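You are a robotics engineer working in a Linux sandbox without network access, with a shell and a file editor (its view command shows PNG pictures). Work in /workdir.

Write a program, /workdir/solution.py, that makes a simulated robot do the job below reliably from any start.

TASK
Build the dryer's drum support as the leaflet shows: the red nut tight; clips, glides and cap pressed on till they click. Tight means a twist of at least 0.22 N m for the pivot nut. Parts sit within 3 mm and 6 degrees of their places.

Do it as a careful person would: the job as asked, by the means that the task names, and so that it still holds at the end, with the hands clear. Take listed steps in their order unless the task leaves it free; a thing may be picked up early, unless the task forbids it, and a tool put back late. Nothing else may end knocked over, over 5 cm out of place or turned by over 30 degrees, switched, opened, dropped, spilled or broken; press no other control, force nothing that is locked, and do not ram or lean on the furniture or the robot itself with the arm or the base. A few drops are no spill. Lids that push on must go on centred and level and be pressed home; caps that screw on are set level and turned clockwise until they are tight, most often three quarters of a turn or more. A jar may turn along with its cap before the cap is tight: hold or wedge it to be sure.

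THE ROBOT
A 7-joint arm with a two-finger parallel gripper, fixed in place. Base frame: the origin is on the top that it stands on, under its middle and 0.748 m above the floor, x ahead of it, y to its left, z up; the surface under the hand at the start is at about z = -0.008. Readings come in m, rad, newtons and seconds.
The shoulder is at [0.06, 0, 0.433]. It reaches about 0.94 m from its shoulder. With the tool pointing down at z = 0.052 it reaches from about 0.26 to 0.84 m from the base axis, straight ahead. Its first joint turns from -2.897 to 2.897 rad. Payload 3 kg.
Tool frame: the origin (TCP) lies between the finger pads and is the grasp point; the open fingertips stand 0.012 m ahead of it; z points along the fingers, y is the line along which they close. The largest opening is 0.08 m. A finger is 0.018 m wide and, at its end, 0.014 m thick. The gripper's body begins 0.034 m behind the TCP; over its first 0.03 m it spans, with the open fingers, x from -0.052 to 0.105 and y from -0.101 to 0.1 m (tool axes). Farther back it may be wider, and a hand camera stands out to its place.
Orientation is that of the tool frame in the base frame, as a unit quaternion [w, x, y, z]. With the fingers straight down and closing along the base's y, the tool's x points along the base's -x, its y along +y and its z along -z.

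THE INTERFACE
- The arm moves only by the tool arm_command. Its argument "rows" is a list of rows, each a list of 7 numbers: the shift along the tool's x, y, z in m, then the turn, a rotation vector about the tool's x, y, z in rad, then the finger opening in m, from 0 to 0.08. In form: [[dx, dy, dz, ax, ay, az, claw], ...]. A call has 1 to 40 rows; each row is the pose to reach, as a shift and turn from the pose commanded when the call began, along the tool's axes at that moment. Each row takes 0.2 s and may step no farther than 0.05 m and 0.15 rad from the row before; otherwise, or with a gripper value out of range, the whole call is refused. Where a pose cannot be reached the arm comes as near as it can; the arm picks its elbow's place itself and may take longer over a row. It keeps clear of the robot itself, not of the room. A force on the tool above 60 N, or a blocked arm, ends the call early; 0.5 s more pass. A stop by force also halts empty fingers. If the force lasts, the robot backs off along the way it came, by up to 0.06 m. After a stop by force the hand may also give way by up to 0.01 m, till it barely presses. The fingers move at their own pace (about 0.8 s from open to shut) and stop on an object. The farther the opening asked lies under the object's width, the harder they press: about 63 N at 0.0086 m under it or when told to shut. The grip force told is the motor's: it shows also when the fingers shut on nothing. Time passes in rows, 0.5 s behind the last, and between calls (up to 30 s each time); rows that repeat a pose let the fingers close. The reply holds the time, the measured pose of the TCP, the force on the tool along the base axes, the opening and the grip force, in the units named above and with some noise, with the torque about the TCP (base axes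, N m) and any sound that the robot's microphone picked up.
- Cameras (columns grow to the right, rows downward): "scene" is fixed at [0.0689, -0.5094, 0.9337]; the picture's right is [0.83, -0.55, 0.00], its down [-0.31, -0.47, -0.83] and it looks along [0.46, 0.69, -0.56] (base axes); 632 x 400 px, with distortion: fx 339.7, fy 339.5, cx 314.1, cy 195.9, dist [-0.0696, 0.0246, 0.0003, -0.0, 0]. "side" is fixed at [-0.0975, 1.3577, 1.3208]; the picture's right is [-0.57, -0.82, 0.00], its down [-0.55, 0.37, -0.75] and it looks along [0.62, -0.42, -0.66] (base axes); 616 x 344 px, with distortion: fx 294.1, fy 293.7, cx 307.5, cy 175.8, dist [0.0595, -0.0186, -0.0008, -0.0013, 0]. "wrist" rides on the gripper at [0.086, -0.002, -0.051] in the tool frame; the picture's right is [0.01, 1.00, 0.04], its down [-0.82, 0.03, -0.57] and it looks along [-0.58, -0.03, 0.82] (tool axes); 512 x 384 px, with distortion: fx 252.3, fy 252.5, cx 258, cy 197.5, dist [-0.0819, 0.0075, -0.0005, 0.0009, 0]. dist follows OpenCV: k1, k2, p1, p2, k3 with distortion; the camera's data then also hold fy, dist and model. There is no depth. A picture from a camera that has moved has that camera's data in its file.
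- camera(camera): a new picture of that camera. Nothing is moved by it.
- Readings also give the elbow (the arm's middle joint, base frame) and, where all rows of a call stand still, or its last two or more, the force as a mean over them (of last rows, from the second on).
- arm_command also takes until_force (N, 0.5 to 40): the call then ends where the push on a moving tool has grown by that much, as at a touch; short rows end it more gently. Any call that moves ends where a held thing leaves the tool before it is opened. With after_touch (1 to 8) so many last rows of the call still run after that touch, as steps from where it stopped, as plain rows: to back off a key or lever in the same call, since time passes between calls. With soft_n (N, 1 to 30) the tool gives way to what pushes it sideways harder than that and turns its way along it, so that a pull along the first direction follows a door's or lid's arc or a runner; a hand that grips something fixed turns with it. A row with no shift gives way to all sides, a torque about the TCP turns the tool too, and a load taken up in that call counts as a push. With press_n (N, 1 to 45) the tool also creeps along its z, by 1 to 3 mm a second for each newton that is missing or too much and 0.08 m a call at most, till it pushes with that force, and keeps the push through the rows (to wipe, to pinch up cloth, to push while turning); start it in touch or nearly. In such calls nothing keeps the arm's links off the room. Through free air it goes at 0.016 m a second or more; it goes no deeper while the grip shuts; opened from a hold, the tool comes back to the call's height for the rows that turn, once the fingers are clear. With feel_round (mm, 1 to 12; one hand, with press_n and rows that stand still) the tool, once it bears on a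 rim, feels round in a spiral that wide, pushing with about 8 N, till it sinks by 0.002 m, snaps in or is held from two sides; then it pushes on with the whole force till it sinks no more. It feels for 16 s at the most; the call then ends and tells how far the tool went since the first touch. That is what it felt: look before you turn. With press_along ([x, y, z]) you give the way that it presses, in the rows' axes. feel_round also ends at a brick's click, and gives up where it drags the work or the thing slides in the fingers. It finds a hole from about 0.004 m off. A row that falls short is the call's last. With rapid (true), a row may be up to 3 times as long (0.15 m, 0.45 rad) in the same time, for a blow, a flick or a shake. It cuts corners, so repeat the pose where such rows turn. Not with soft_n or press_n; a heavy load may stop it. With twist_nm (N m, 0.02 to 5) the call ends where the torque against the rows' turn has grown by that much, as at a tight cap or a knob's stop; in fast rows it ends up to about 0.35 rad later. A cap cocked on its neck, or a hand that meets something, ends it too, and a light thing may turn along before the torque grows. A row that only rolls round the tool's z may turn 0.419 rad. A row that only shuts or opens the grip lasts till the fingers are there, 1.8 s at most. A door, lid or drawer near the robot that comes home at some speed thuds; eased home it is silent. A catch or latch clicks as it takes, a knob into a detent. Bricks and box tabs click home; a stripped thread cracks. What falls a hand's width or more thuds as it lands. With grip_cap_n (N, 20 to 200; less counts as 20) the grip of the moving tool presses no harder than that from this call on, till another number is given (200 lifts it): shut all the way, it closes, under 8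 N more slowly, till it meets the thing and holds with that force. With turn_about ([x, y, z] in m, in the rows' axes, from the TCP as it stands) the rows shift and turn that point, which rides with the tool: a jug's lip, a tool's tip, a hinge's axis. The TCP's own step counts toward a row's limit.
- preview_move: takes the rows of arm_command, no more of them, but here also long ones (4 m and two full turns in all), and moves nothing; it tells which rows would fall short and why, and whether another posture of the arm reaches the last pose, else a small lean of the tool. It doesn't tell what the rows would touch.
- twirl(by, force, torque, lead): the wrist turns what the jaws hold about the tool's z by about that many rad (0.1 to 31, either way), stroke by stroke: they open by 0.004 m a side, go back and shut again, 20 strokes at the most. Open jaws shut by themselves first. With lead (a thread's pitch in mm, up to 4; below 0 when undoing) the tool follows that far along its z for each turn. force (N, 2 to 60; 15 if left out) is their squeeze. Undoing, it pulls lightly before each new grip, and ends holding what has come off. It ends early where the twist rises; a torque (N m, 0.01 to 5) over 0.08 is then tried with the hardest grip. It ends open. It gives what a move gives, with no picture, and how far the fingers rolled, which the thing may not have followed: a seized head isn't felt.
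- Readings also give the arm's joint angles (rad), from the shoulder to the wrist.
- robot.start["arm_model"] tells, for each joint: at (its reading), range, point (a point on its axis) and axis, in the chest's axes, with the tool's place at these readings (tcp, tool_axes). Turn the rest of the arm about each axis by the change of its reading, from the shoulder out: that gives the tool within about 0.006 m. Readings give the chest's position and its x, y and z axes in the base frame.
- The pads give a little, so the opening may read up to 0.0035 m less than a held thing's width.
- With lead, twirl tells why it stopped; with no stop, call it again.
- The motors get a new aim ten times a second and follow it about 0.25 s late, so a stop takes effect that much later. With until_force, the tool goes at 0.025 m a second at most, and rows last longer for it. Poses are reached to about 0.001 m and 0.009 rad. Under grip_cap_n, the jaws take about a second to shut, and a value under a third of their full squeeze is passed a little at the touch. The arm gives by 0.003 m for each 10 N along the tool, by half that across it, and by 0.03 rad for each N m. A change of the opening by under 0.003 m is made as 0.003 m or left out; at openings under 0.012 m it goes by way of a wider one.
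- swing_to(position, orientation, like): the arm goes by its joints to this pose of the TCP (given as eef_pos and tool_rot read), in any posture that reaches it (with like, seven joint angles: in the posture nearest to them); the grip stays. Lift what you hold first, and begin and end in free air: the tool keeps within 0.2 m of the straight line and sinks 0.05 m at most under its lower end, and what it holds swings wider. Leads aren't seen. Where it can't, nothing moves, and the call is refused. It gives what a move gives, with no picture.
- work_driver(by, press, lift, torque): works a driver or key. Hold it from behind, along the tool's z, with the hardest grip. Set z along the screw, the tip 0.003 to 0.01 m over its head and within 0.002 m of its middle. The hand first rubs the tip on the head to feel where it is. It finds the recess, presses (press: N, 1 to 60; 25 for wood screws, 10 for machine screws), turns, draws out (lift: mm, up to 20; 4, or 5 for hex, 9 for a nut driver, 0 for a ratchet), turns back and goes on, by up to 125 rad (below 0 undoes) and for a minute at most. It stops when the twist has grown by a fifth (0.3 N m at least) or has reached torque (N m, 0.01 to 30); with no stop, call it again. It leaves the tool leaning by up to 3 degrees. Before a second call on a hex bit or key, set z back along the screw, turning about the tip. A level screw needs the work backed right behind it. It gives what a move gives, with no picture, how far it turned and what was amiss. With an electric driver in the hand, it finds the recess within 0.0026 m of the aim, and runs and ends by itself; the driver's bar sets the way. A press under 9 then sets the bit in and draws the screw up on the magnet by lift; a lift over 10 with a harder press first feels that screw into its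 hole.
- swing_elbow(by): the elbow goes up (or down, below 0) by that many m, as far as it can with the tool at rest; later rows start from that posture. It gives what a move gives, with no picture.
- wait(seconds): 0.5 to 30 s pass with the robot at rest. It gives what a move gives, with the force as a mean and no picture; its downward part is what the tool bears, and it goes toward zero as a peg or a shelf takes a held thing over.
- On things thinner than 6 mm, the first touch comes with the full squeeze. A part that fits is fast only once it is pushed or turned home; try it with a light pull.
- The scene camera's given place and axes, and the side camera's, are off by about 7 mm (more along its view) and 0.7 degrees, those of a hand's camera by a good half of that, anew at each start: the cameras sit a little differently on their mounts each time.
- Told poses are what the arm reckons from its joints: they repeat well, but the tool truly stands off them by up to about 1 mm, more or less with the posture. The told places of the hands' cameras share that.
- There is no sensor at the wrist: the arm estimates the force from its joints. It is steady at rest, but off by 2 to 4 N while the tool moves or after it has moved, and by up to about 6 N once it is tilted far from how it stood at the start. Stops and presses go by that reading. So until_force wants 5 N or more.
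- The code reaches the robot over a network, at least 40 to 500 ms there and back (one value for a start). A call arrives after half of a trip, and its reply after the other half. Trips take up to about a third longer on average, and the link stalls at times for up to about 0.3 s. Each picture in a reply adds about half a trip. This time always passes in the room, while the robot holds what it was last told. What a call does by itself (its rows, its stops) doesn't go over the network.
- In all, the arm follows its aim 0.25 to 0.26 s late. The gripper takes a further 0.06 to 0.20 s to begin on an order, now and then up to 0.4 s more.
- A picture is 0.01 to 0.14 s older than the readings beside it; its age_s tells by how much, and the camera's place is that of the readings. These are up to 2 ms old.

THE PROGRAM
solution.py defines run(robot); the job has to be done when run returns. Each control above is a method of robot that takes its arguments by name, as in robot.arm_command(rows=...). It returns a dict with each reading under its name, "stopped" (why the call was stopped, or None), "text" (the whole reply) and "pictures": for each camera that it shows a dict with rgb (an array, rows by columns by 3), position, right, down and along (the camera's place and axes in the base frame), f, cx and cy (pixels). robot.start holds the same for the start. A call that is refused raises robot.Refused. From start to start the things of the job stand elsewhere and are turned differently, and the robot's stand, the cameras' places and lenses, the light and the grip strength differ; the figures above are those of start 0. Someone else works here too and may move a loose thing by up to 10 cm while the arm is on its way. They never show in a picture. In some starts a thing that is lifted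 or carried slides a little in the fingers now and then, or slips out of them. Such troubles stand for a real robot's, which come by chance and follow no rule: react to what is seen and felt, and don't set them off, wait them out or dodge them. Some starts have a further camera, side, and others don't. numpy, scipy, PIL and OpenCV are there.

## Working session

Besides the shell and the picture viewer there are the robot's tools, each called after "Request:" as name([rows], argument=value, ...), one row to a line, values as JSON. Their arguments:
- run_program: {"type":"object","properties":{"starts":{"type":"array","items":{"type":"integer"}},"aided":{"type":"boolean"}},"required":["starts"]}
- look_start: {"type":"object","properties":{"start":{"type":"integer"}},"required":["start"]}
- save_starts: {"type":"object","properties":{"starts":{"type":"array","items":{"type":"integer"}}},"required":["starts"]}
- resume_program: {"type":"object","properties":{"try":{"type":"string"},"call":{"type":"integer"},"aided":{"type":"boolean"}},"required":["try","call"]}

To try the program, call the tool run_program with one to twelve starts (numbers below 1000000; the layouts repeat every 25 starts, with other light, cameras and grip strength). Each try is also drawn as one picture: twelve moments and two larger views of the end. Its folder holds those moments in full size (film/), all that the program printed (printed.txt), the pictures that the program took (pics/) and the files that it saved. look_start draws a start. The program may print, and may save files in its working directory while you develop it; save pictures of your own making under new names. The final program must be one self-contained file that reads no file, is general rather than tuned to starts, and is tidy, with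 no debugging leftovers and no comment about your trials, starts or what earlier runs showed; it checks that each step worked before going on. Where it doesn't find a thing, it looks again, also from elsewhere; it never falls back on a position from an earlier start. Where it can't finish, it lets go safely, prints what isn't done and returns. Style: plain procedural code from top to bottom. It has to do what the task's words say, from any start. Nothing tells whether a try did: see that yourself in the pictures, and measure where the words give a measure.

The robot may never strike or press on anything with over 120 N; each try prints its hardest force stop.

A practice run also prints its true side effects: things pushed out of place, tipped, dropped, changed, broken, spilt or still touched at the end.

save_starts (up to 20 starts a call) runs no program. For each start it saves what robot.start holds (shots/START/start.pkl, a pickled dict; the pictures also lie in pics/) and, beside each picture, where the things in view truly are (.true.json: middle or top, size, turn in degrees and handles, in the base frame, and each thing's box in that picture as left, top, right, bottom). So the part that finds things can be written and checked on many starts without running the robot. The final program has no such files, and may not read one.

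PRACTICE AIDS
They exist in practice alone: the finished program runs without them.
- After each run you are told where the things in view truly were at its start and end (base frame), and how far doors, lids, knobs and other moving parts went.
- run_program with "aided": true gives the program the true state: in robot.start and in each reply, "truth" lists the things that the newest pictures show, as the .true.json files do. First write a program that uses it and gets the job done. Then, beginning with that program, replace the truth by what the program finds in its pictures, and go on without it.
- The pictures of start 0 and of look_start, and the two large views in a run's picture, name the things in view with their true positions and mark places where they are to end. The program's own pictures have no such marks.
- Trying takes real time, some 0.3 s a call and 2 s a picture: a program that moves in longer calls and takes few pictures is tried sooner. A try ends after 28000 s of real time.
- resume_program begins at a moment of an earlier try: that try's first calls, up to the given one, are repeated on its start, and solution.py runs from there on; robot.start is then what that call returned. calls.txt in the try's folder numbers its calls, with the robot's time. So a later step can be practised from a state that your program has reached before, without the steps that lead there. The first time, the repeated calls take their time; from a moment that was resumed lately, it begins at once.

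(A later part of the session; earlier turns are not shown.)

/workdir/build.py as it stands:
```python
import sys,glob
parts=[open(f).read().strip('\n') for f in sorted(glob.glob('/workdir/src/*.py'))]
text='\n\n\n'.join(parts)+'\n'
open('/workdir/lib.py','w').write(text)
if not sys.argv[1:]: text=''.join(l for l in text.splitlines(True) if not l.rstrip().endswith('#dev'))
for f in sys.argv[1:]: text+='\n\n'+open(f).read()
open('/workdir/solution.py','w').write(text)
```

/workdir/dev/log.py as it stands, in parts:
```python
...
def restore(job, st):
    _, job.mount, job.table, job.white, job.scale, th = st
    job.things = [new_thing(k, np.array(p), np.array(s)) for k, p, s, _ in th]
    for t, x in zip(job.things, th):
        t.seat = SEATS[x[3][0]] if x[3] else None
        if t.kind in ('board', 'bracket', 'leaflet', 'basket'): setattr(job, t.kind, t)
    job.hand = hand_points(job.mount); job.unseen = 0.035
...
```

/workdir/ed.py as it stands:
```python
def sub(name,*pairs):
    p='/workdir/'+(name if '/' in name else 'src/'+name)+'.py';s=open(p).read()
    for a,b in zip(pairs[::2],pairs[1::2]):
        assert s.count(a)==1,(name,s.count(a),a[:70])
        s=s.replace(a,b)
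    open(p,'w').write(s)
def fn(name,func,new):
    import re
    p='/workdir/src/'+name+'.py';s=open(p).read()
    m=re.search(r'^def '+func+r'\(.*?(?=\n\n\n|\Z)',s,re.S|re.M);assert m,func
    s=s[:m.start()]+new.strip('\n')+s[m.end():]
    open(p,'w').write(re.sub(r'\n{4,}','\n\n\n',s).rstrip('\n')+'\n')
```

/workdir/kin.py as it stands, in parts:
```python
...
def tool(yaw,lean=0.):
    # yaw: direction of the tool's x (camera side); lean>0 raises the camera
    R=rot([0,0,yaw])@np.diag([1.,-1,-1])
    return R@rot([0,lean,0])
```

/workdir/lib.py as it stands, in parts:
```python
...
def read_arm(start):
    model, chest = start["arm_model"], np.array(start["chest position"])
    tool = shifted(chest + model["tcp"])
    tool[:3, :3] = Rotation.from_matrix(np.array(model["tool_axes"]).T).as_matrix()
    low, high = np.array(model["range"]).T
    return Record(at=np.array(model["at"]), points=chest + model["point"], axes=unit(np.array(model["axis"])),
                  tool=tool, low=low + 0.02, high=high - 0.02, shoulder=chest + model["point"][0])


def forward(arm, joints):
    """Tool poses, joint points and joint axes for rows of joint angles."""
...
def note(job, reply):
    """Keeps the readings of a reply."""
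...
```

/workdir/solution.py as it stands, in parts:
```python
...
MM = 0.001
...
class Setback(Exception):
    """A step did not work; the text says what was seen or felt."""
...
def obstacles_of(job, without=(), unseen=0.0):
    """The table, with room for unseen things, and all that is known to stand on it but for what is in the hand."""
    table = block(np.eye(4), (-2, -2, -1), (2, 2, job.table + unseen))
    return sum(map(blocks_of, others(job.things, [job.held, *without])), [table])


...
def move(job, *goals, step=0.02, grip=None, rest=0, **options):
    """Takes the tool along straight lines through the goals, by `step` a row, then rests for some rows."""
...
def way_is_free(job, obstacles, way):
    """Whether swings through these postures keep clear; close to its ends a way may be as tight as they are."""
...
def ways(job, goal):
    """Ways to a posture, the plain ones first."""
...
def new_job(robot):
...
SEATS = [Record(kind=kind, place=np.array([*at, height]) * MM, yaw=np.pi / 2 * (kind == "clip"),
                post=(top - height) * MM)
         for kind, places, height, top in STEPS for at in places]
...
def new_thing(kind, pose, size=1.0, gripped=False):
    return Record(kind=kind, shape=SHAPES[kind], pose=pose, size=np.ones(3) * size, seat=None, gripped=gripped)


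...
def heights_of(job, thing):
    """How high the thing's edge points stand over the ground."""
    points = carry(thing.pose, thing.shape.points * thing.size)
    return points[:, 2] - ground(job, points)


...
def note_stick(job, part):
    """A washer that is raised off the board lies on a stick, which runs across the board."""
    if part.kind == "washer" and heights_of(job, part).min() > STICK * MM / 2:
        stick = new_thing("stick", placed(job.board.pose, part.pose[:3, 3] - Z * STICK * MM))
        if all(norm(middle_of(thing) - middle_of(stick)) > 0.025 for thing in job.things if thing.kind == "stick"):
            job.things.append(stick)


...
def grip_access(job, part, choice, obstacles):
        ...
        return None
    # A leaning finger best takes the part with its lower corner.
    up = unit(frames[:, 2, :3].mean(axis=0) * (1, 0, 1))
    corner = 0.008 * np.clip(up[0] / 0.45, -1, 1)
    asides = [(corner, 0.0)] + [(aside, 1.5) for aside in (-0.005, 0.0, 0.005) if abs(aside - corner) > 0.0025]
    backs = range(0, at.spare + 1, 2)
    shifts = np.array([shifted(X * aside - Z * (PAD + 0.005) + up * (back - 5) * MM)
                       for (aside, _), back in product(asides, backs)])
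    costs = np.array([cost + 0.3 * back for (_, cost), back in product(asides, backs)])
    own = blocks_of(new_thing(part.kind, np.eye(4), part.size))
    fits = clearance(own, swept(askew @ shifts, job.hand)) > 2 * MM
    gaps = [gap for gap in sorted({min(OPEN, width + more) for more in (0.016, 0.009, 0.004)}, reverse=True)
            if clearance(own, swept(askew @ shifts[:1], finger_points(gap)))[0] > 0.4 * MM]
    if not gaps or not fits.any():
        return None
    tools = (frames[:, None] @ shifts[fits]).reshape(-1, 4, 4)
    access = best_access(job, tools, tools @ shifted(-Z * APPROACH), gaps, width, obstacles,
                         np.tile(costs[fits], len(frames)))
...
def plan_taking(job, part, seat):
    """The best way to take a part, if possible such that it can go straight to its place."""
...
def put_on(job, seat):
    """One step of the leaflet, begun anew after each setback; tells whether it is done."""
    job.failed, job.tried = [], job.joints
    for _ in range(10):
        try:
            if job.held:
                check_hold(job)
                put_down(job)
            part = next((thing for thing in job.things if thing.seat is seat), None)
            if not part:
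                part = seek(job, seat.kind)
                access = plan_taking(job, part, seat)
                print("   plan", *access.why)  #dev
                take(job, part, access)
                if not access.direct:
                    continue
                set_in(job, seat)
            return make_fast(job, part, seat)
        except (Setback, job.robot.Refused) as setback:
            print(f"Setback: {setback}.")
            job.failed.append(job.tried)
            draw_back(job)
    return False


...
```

```bash
cd /workdir && cat > dev/sw.py <<'E'
def run(robot):
    job = Record(robot=robot, clicked=False, grip=0); note(job, robot.start)
    arm = read_arm(START)
    goal = np.array([0.2, 0.47, 0.01, 2.42, 0.01, 0.6, -3.13])
    def go(q):
        T = forward(arm, q[None])[0][0]
        x, y, z, w = Rotation.from_matrix(T[:3, :3]).as_quat().tolist()
        try: r = note(job, robot.swing_to(position=T[:3, 3].tolist(), orientation=[w, x, y, z], like=q.tolist())); print('ok', q[4:].round(2), np.abs(job.joints - q).max().round(2))
        except robot.Refused as e: print('REF', q[4:].round(2))
    for q in np.linspace(job.joints, goal, 11): go(q)
E
python3 - <<'E'
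import pickle
s,log=pickle.load(open('/workdir/runs/020_start161/log.pkl','rb'))
open('/workdir/dev/sw.py','a').write('START='+repr({k:s[k] for k in('arm_model','chest position')})+'\n')
E
python3 build.py dev/sw.py
```

```text
(no output)
```

Request:
resume_program(try="020_start161", call=174)

```text
start 161: the program ran to its end; ended at 375 s after 11 calls; force stops 0; side effects: ds washer0 is still touched; picture: runs/021_start161/film.png
truly, at the start (base frame, m): drum support bracket middle [0.539, 0.03, 0.034], turned -19.0 degrees; idler arm middle [0.538, 0.19, 0.02], turned 171.0 degrees; idler pulley middle [0.666, 0.145, 0.012], turned 19.0 degrees; brass spacer middle [0.301, 0.136, 0.007], turned 148.0 degrees; drum roller middle [0.366, 0.253, 0.015], turned 152.0 degrees; fiber washer middle [0.226, 0.121, 0.01], turned 164.0 degrees; brass spacer middle [0.306, 0.266, 0.007], turned -158.0 degrees; drum roller middle [0.296, -0.024, 0.012], turned 131.0 degrees; fiber washer middle [0.213, 0.056, 0.01], turned 151.0 degrees; pivot nut middle [0.754, 0.015, 0.009], turned -104.0 degrees; axle cap middle [0.716, -0.147, 0.0], turned -7.0 degrees; triangle clip middle [0.851, -0.016, 0.006], turned 38.0 degrees; drum glide middle [0.853, -0.075, 0.01], turned -102.0 degrees; triangle clip middle [0.787, 0.091, 0.006], turned -38.0 degrees; drum glide middle [0.783, -0.171, 0.0], turned -98.0 degrees
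truly, at the end (base frame, m): drum support bracket middle [0.539, 0.029, 0.034], turned -19.0 degrees; idler arm middle [0.539, 0.19, 0.02], turned 171.0 degrees; idler pulley middle [0.667, 0.145, 0.012], turned 19.0 degrees; brass spacer middle [0.456, 0.087, 0.02], turned 113.0 degrees; drum roller middle [0.64, 0.023, 0.039], turned 89.0 degrees; fiber washer middle [0.452, 0.086, 0.089], turned 123.0 degrees; brass spacer middle [0.64, 0.023, 0.02], turned 115.0 degrees; drum roller middle [0.456, 0.087, 0.039], turned 18.0 degrees; fiber washer middle [0.213, 0.057, 0.01], turned 151.0 degrees; pivot nut middle [0.754, 0.015, 0.009], turned -104.0 degrees; axle cap middle [0.716, -0.147, 0.0], turned -7.0 degrees; triangle clip middle [0.85, -0.018, 0.006], turned 37.0 degrees; drum glide middle [0.578, 0.064, 0.023], turned 161.0 degrees; triangle clip middle [0.787, 0.091, 0.006], turned -39.0 degrees; drum glide middle [0.529, 0.081, 0.023], turned -20.0 degrees; green work board middle [0.539, 0.083, 0.0], turned -14.0 degrees
ok [-2.14 -0.21 -0.42] 0.01
ok [-1.93 -0.13 -0.69] 0.01
ok [-1.71 -0.05 -0.97] 0.03
ok [-1.5   0.03 -1.24] 0.02
ok [-1.28  0.11 -1.51] 0.04
ok [-1.07  0.2  -1.78] 0.02
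ok [-0.85  0.28 -2.05] 0.03
ok [-0.64  0.36 -2.32] 0.04
ok [-0.42  0.44 -2.59] 0.03
ok [-0.21  0.52 -2.86] 0.02
ok [ 0.01  0.6  -3.13] 0.02
```

```bash
cd /workdir && python3 - <<'E'
from ed import *
fn('10_arm','swing','''def swing_once(job, joints, tool):
    """One swing; tells whether the robot took it."""
    x, y, z, w = Rotation.from_matrix(tool[:3, :3]).as_quat().tolist()
    try:
        reply = job.robot.swing_to(position=tool[:3, 3].tolist(), orientation=[w, x, y, z], like=joints.tolist())
    except job.robot.Refused:
        return False
    if note(job, reply)["stopped"]:
        raise Setback(f"a swing was stopped: {reply['stopped']}")
    return True


def swing_in_pieces(job, joints, tool):
    between = np.linspace(job.joints, joints, int(np.abs(joints - job.joints).max() / 0.25) + 3)[1:-1]
    return all(swing_once(job, *piece) for piece in zip([*between, joints], [*forward(job.arm, between)[0], tool]))


def swing(job, joints, tool, tries=3):
    """Swings to a posture on a free way; tells whether it got there."""
    obstacles = obstacles_of(job, unseen=job.unseen)
    way = next((way for way in ways(job, joints) if way_is_free(job, obstacles, way)), None)
    if way is None:
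        return False
    poses, job.way_back = list(forward(job.arm, np.array(way))[0][1:-1]) + [tool], None
    for like, pose in zip(way[1:], poses):
        if not (swing_once(job, like, pose) or swing_in_pieces(job, like, pose)):
            # Rows can still get the arm out of a posture from which it will not swing.
            some = (like - job.joints) * 0.7 / max(0.7, np.abs(like - job.joints).max())
            move(job, *forward(job.arm, np.linspace(job.joints, job.joints + some, 5)[1:])[0], step=0.03)
            return tries > 1 and swing(job, joints, tool, tries - 1)
    return True
''')
sub('60_plan','''    costs = np.array([cost + 0.3 * back for (_, cost), back in product(asides, backs)])
''','''    shallow = max(0.3, 2.7 * MM / part.shape.height)
    costs = np.array([cost + shallow * back for (_, cost), back in product(asides, backs)])
''')
sub('80_job','for _ in range(10):','for _ in range(12):')
E
python3 build.py dev/log.py; cat > r3.py <<'E'
import pickle,sys,glob,time,numpy as np
import solution as S
from solution import *
class Rb: pass
for d in sorted(glob.glob('runs/020*')+glob.glob('runs/014*')):
    s,log=pickle.load(open(d+'/log.pkl','rb')); C=pickle.load(open(d+'/close.pkl','rb'))
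    rb=Rb(); rb.start=s; job=new_job(rb)
    for st,kind,spot,views,pose in C:
        if kind!='washer': continue
        restore(job,st); part=new_thing(kind,pose,job.scale); job.things.append(part); note_stick(job,part)
        job.joints=np.array([r for n,k,r in log[:st[0]] if not isinstance(r,str) and 'joint angles' in r][-1]['joint angles'])
        seat=next(x for x in SEATS if not any(t.seat is x for t in job.things))
        t=time.process_time()
        try: a=plan_taking(job,part,seat); print(d[-3:],st[0],round(heights_of(job,part).min()*1e3),*a.why,round(time.process_time()-t,1))
        except Setback as e: print(d,e)
E
python3 -W ignore r3.py; for d in runs/014* runs/020*; do echo ${d: -3} $(awk '/===== washer/{f=1} /===== clip/{f=0} f' $d/dev.txt | grep plan); done
```

```text
142 158 8 30 0 0 [-5.  0.  7.] room 11 0.3 0.1 2.2
142 176 8 40 0 0 [-6. -0.  9.] room 9 2.4 0.1 2.4
143 149 8 -25 0 0 [ 5. -0.  6.] room 10 0.2 0.1 1.3
143 166 9 25 0 0 [-5. -0.  6.] room 15 0.5 0.1 1.3
144 174 8 0 0 0 [0. 0. 6.] room 15 0.0 0.0 0.2
144 191 8 0 0 0 [0. 0. 6.] room 15 0.0 0.1 0.2
145 139 8 35 0 0 [-5.  0.  7.] room 12 0.2 0.1 2.2
145 157 8 40 0 0 [-5.  0.  7.] room 14 0.2 0.1 2.2
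146 206 8 40 0 0 [-5.  0.  7.] room 6 0.8 0.2 2.7
146 223 8 40 0 0 [-5.  0.  7.] room 8 0.5 0.1 2.4
147 164 8 -15 0 0 [ 3. -0.  6.] room 15 0.2 0.1 0.7
147 181 9 0 0 0 [0. 0. 6.] room 15 0.3 0.0 0.3
149 144 8 45 0 0 [-4.  0.  7.] room 7 0.6 0.1 3.2
149 164 9 45 0 0 [-4.  0.  7.] room 5 0.8 0.1 2.4
165 154 8 0 0 0 [0. 0. 6.] room 15 0.1 0.0 0.3
165 171 8 -15 0 0 [ 3. -0.  6.] room 15 0.1 0.1 0.8
150 157 8 40 0 0 [-5.  0.  7.] room 11 0.2 0.1 2.1
150 177 8 45 0 0 [-4.  0.  7.] room 6 0.7 0.1 2.5
152 161 8 0 0 0 [0. 0. 6.] room 15 0.0 0.0 0.2
152 180 8 0 0 0 [0. 0. 6.] room 15 0.0 0.1 0.2
156 151 8 0 0 0 [ 0. -0.  6.] room 15 0.0 0.0 0.3
156 168 8 -10 0 0 [ 2. -0.  6.] room 15 0.2 0.1 0.8
156 196 0 0 0 0 [ 0.  0. 10.] room 15 3.6 0.0 1.4
159 146 8 30 0 0 [-6.  0.  7.] room 11 0.3 0.1 1.7
159 164 8 5 0 0 [-1.  0.  6.] room 6 1.3 0.1 1.4
161 142 8 40 0 0 [-6. -0.  9.] room 15 2.0 0.1 2.4
161 154 8 30 0 0 [-7. -0.  8.] room 9 2.3 0.1 2.4
161 165 0 -20 0 0 [ 6. -0. 10.] room 8 4.6 0.1 1.8
161 210 0 0 0 0 [ 0.  0. 10.] room 15 3.6 0.0 1.7
161 227 8 -25 0 0 [5. 0. 6.] room 11 0.6 0.1 1.7
142 plan 30 0 0 [-6. -0. 7.] room 11 0.3 0.1 plan 40 0 0 [-6. -0. 9.] room 9 1.2 0.1
143 plan -25 0 0 [ 5. -0. 6.] room 10 0.2 0.1 plan 25 0 0 [-5. -0. 6.] room 15 0.5 0.1
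144 plan 0 0 0 [ 0. -0. 6.] room 15 0.0 0.0 plan 0 0 0 [ 0. -0. 6.] room 15 0.0 0.1
145 plan 35 0 0 [-5. -0. 7.] room 12 0.2 0.1 plan 40 0 0 [-5. -0. 7.] room 14 0.2 0.1
146 plan -25 0 0 [ 6. -0. 8.] room 14 0.7 0.0 plan -30 0 0 [ 7. -0. 8.] room 11 0.9 0.1
147 plan -15 0 0 [ 3. -0. 6.] room 15 0.2 0.1 plan 0 0 0 [ 0. -0. 6.] room 15 0.3 0.0
149 plan 45 0 0 [-4. -0. 7.] room 7 0.6 0.1 plan 45 0 0 [-4. -0. 7.] room 5 0.8 0.1
165 plan 0 0 0 [ 0. -0. 6.] room 15 0.1 0.0 plan -15 0 0 [ 3. -0. 6.] room 15 0.1 0.1
150 plan 40 0 0 [-5. -0. 7.] room 11 0.2 0.1 plan 45 0 0 [-4. -0. 7.] room 6 0.7 0.1
152 plan 0 0 0 [ 0. -0. 6.] room 15 0.0 0.0 plan 0 0 0 [ 0. -0. 6.] room 15 0.0 0.1
156 plan 0 0 0 [ 0. -0. 6.] room 15 0.0 0.0 plan -10 0 0 [ 2. -0. 6.] room 15 0.2 0.1 plan 0 0 0 [ 0. -0. 10.] room 15 1.2 0.0
159 plan 30 0 0 [-6. -0. 7.] room 11 0.3 0.1 plan 5 0 0 [-1. -0. 6.] room 6 1.3 0.1
161 plan 0 0 0 [-0. -0. 10.] room 15 1.9 0.1 plan 0 0 0 [-0. -0. 10.] room 15 1.9 0.1 plan -20 0 0 [ 6. 0. 10.] room 8 2.2 0.1 plan 0 0 0 [ 0. -0. 10.] room 15 1.2 0.0 plan -25 0 0 [ 5. -0. 6.] room 11 0.6 0.1
```

```bash
cd /workdir && python3 - <<'E'
from ed import *
sub('60_plan','''    shallow = max(0.3, 2.7 * MM / part.shape.height)
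    costs = np.array([cost + shallow * back for (_, cost), back in product(asides, backs)])
''','''    costs = np.array([cost + 0.3 * back + 2.4 * (back * MM > part.shape.height)
                      for (_, cost), back in product(asides, backs)])
''')
E
python3 build.py dev/log.py; python3 -W ignore r3.py | grep '^14[26]\|^161'; awk '/===== washer/{f=1} /===== clip/{f=0} f' runs/020_start156/dev.txt | sed -n '16,50p' | cut -c1-130; grep -n "after@\|snap\|heard" runs/020_start152/dev.txt | head -8 | cut -c1-160
```

```text
142 158 8 30 0 0 [-5.  0.  7.] room 11 0.3 0.1 2.2
142 176 8 40 0 0 [-6. -0.  9.] room 9 1.2 0.1 2.5
146 206 8 -25 0 0 [ 6. -0.  8.] room 14 0.7 0.0 1.7
146 223 8 -30 0 0 [ 7. -0.  8.] room 11 0.9 0.1 2.3
161 142 8 40 0 0 [-6. -0.  9.] room 15 0.8 0.1 2.4
161 154 8 30 0 0 [-7. -0.  8.] room 9 1.1 0.1 2.3
161 165 0 -20 0 0 [ 6. -0. 10.] room 8 4.6 0.1 1.7
161 210 0 0 0 0 [ 0.  0. 10.] room 15 3.6 0.0 1.7
161 227 8 -25 0 0 [5. 0. 6.] room 11 0.6 0.1 1.7
===== washer call 164 cpu 33
   close@168 2 [ 829. -130.   15.] [ 0. -0.  1.] 0.87 1.0
   plan -10 0 0 [ 2. -0.  6.] room 15 0.2 0.1
# 169 arm_c [2.2, -2.0, -0.5] 0.0425 0.1 
   pre@171 -1.4 -0.2 -0.1 | -0.0 -0.0 0.0 m0.92
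   at 0.2 0.2 -0.3 | -0.1 0.3 0.4
# 173 arm_c 20 [-0.4, 1.0, 6.7] 0.025 15.9 
# 174 arm_c 200 [1.3, 0.0, 0.5] 0.0245 53.8 
   hand@177 0.1 0.7 0.6 | 0.2 0.1 -0.0 m0.86
   bracket@177 -1.8 -0.1 0.1 | 0.0 0.2 0.1 m0.63
# 179 arm_c 7 [0.0, -2.4, 1.9] 0.0243 53.1 stopped in row 3: TOUCH
   off 0.7 0.1 13.9 | 0.0 -0.0 -0.0
# 180 arm_c 10 4 [0.4, -1.0, 2.9] 0.0238 50.6 the tool went since the first touch: [-0.004, 0.0001, -0.0034] | stopped in row 8: i
   off 4.2 -0.3 9.9 | 0.3 0.2 -0.5
# 181 arm_c 10 [-8.5, -2.1, 8.0] 0.0235 49.2 
   off 3.3 -0.5 9.8 | 0.0 -0.3 0.2
# 182 arm_c 10 6 [-2.1, -1.3, 2.0] 0.0235 48.7 the tool went since the first touch: [-0.0003, -0.0006, -0.0001] | stopped in row 8
   off 3.8 0.1 9.7 | -0.3 0.5 0.3
   slid? 7.09
   hand@185 -7.2 -0.6 8.8 | -4.0 22.8 1.5 m0.69
Setback: the washer does not sit well in the fingers.
   down [33. 33.] [ 0.645 -0.204  0.024] 0.0023
# 191 arm_c [2.6, 0.3, 4.3] 0.0375 0.0 
   gone ['washer'] missing ['washer'] @ 194
   close@196 2 [ 648. -203.    7.] [ 0. -0.  1.] 0.96 1.0
   plan 0 0 0 [ 0. -0. 10.] room 15 1.2 0.0
# 197 arm_c [1.7, -1.1, 1.6] 0.0425 0.1 
   pre@199 0.1 0.3 0.2 | -0.0 -0.0 -0.0 m0.96
   at 0.6 -0.4 2.3 | -0.2 0.3 -0.0
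# 201 arm_c 20 [1.1, 0.5, 0.6] 0.024 16.4 
   hand@204 0.0 0.6 0.0 | 0.2 -0.1 0.0 m0.85
   bracket@204 3.1 1.5 0.6 | -0.0 0.1 -0.1 m0.74
# 206 arm_c 7 [2.4, -0.4, 2.9] 0.0243 17.1 stopped in row 6: TOUCH
   off 0.0 -0.1 0.3 | -0.1 0.1 -0.4
# 207 arm_c [2.3, -0.5, 3.0] 0.0382 0.0 
19:   after@45 -0.4 -0.5 1.6 | 0.2 -0.8 0.4 m0.72
23:# 50 arm_c 45 [-13.4, -6.8, 45.7] 0.0 27.1 heard: snap
26:   after@53 0.2 0.3 2.5 | -1.3 0.6 -0.6 m0.70
43:   after@74 0.2 0.2 4.5 | -2.5 0.4 -0.4 m0.76
47:# 79 arm_c 45 [-9.1, -4.8, 46.0] 0.0 22.0 heard: snap
50:   after@82 -0.2 -0.0 1.9 | -0.9 -0.9 -0.2 m0.75
67:   after@100 0.4 -0.3 0.8 | 0.2 0.5 0.0 m0.83
81:   after@119 0.1 -0.5 3.5 | 0.6 0.4 0.0 m0.80
```

```bash
cd /workdir && python3 build.py && cp solution.py dev/solution_022.py && grep -n "#dev\|open(\|pickle\|truth" solution.py; awk 'length>120' solution.py; python3 -c "import solution"
```

```text
(no output)
```

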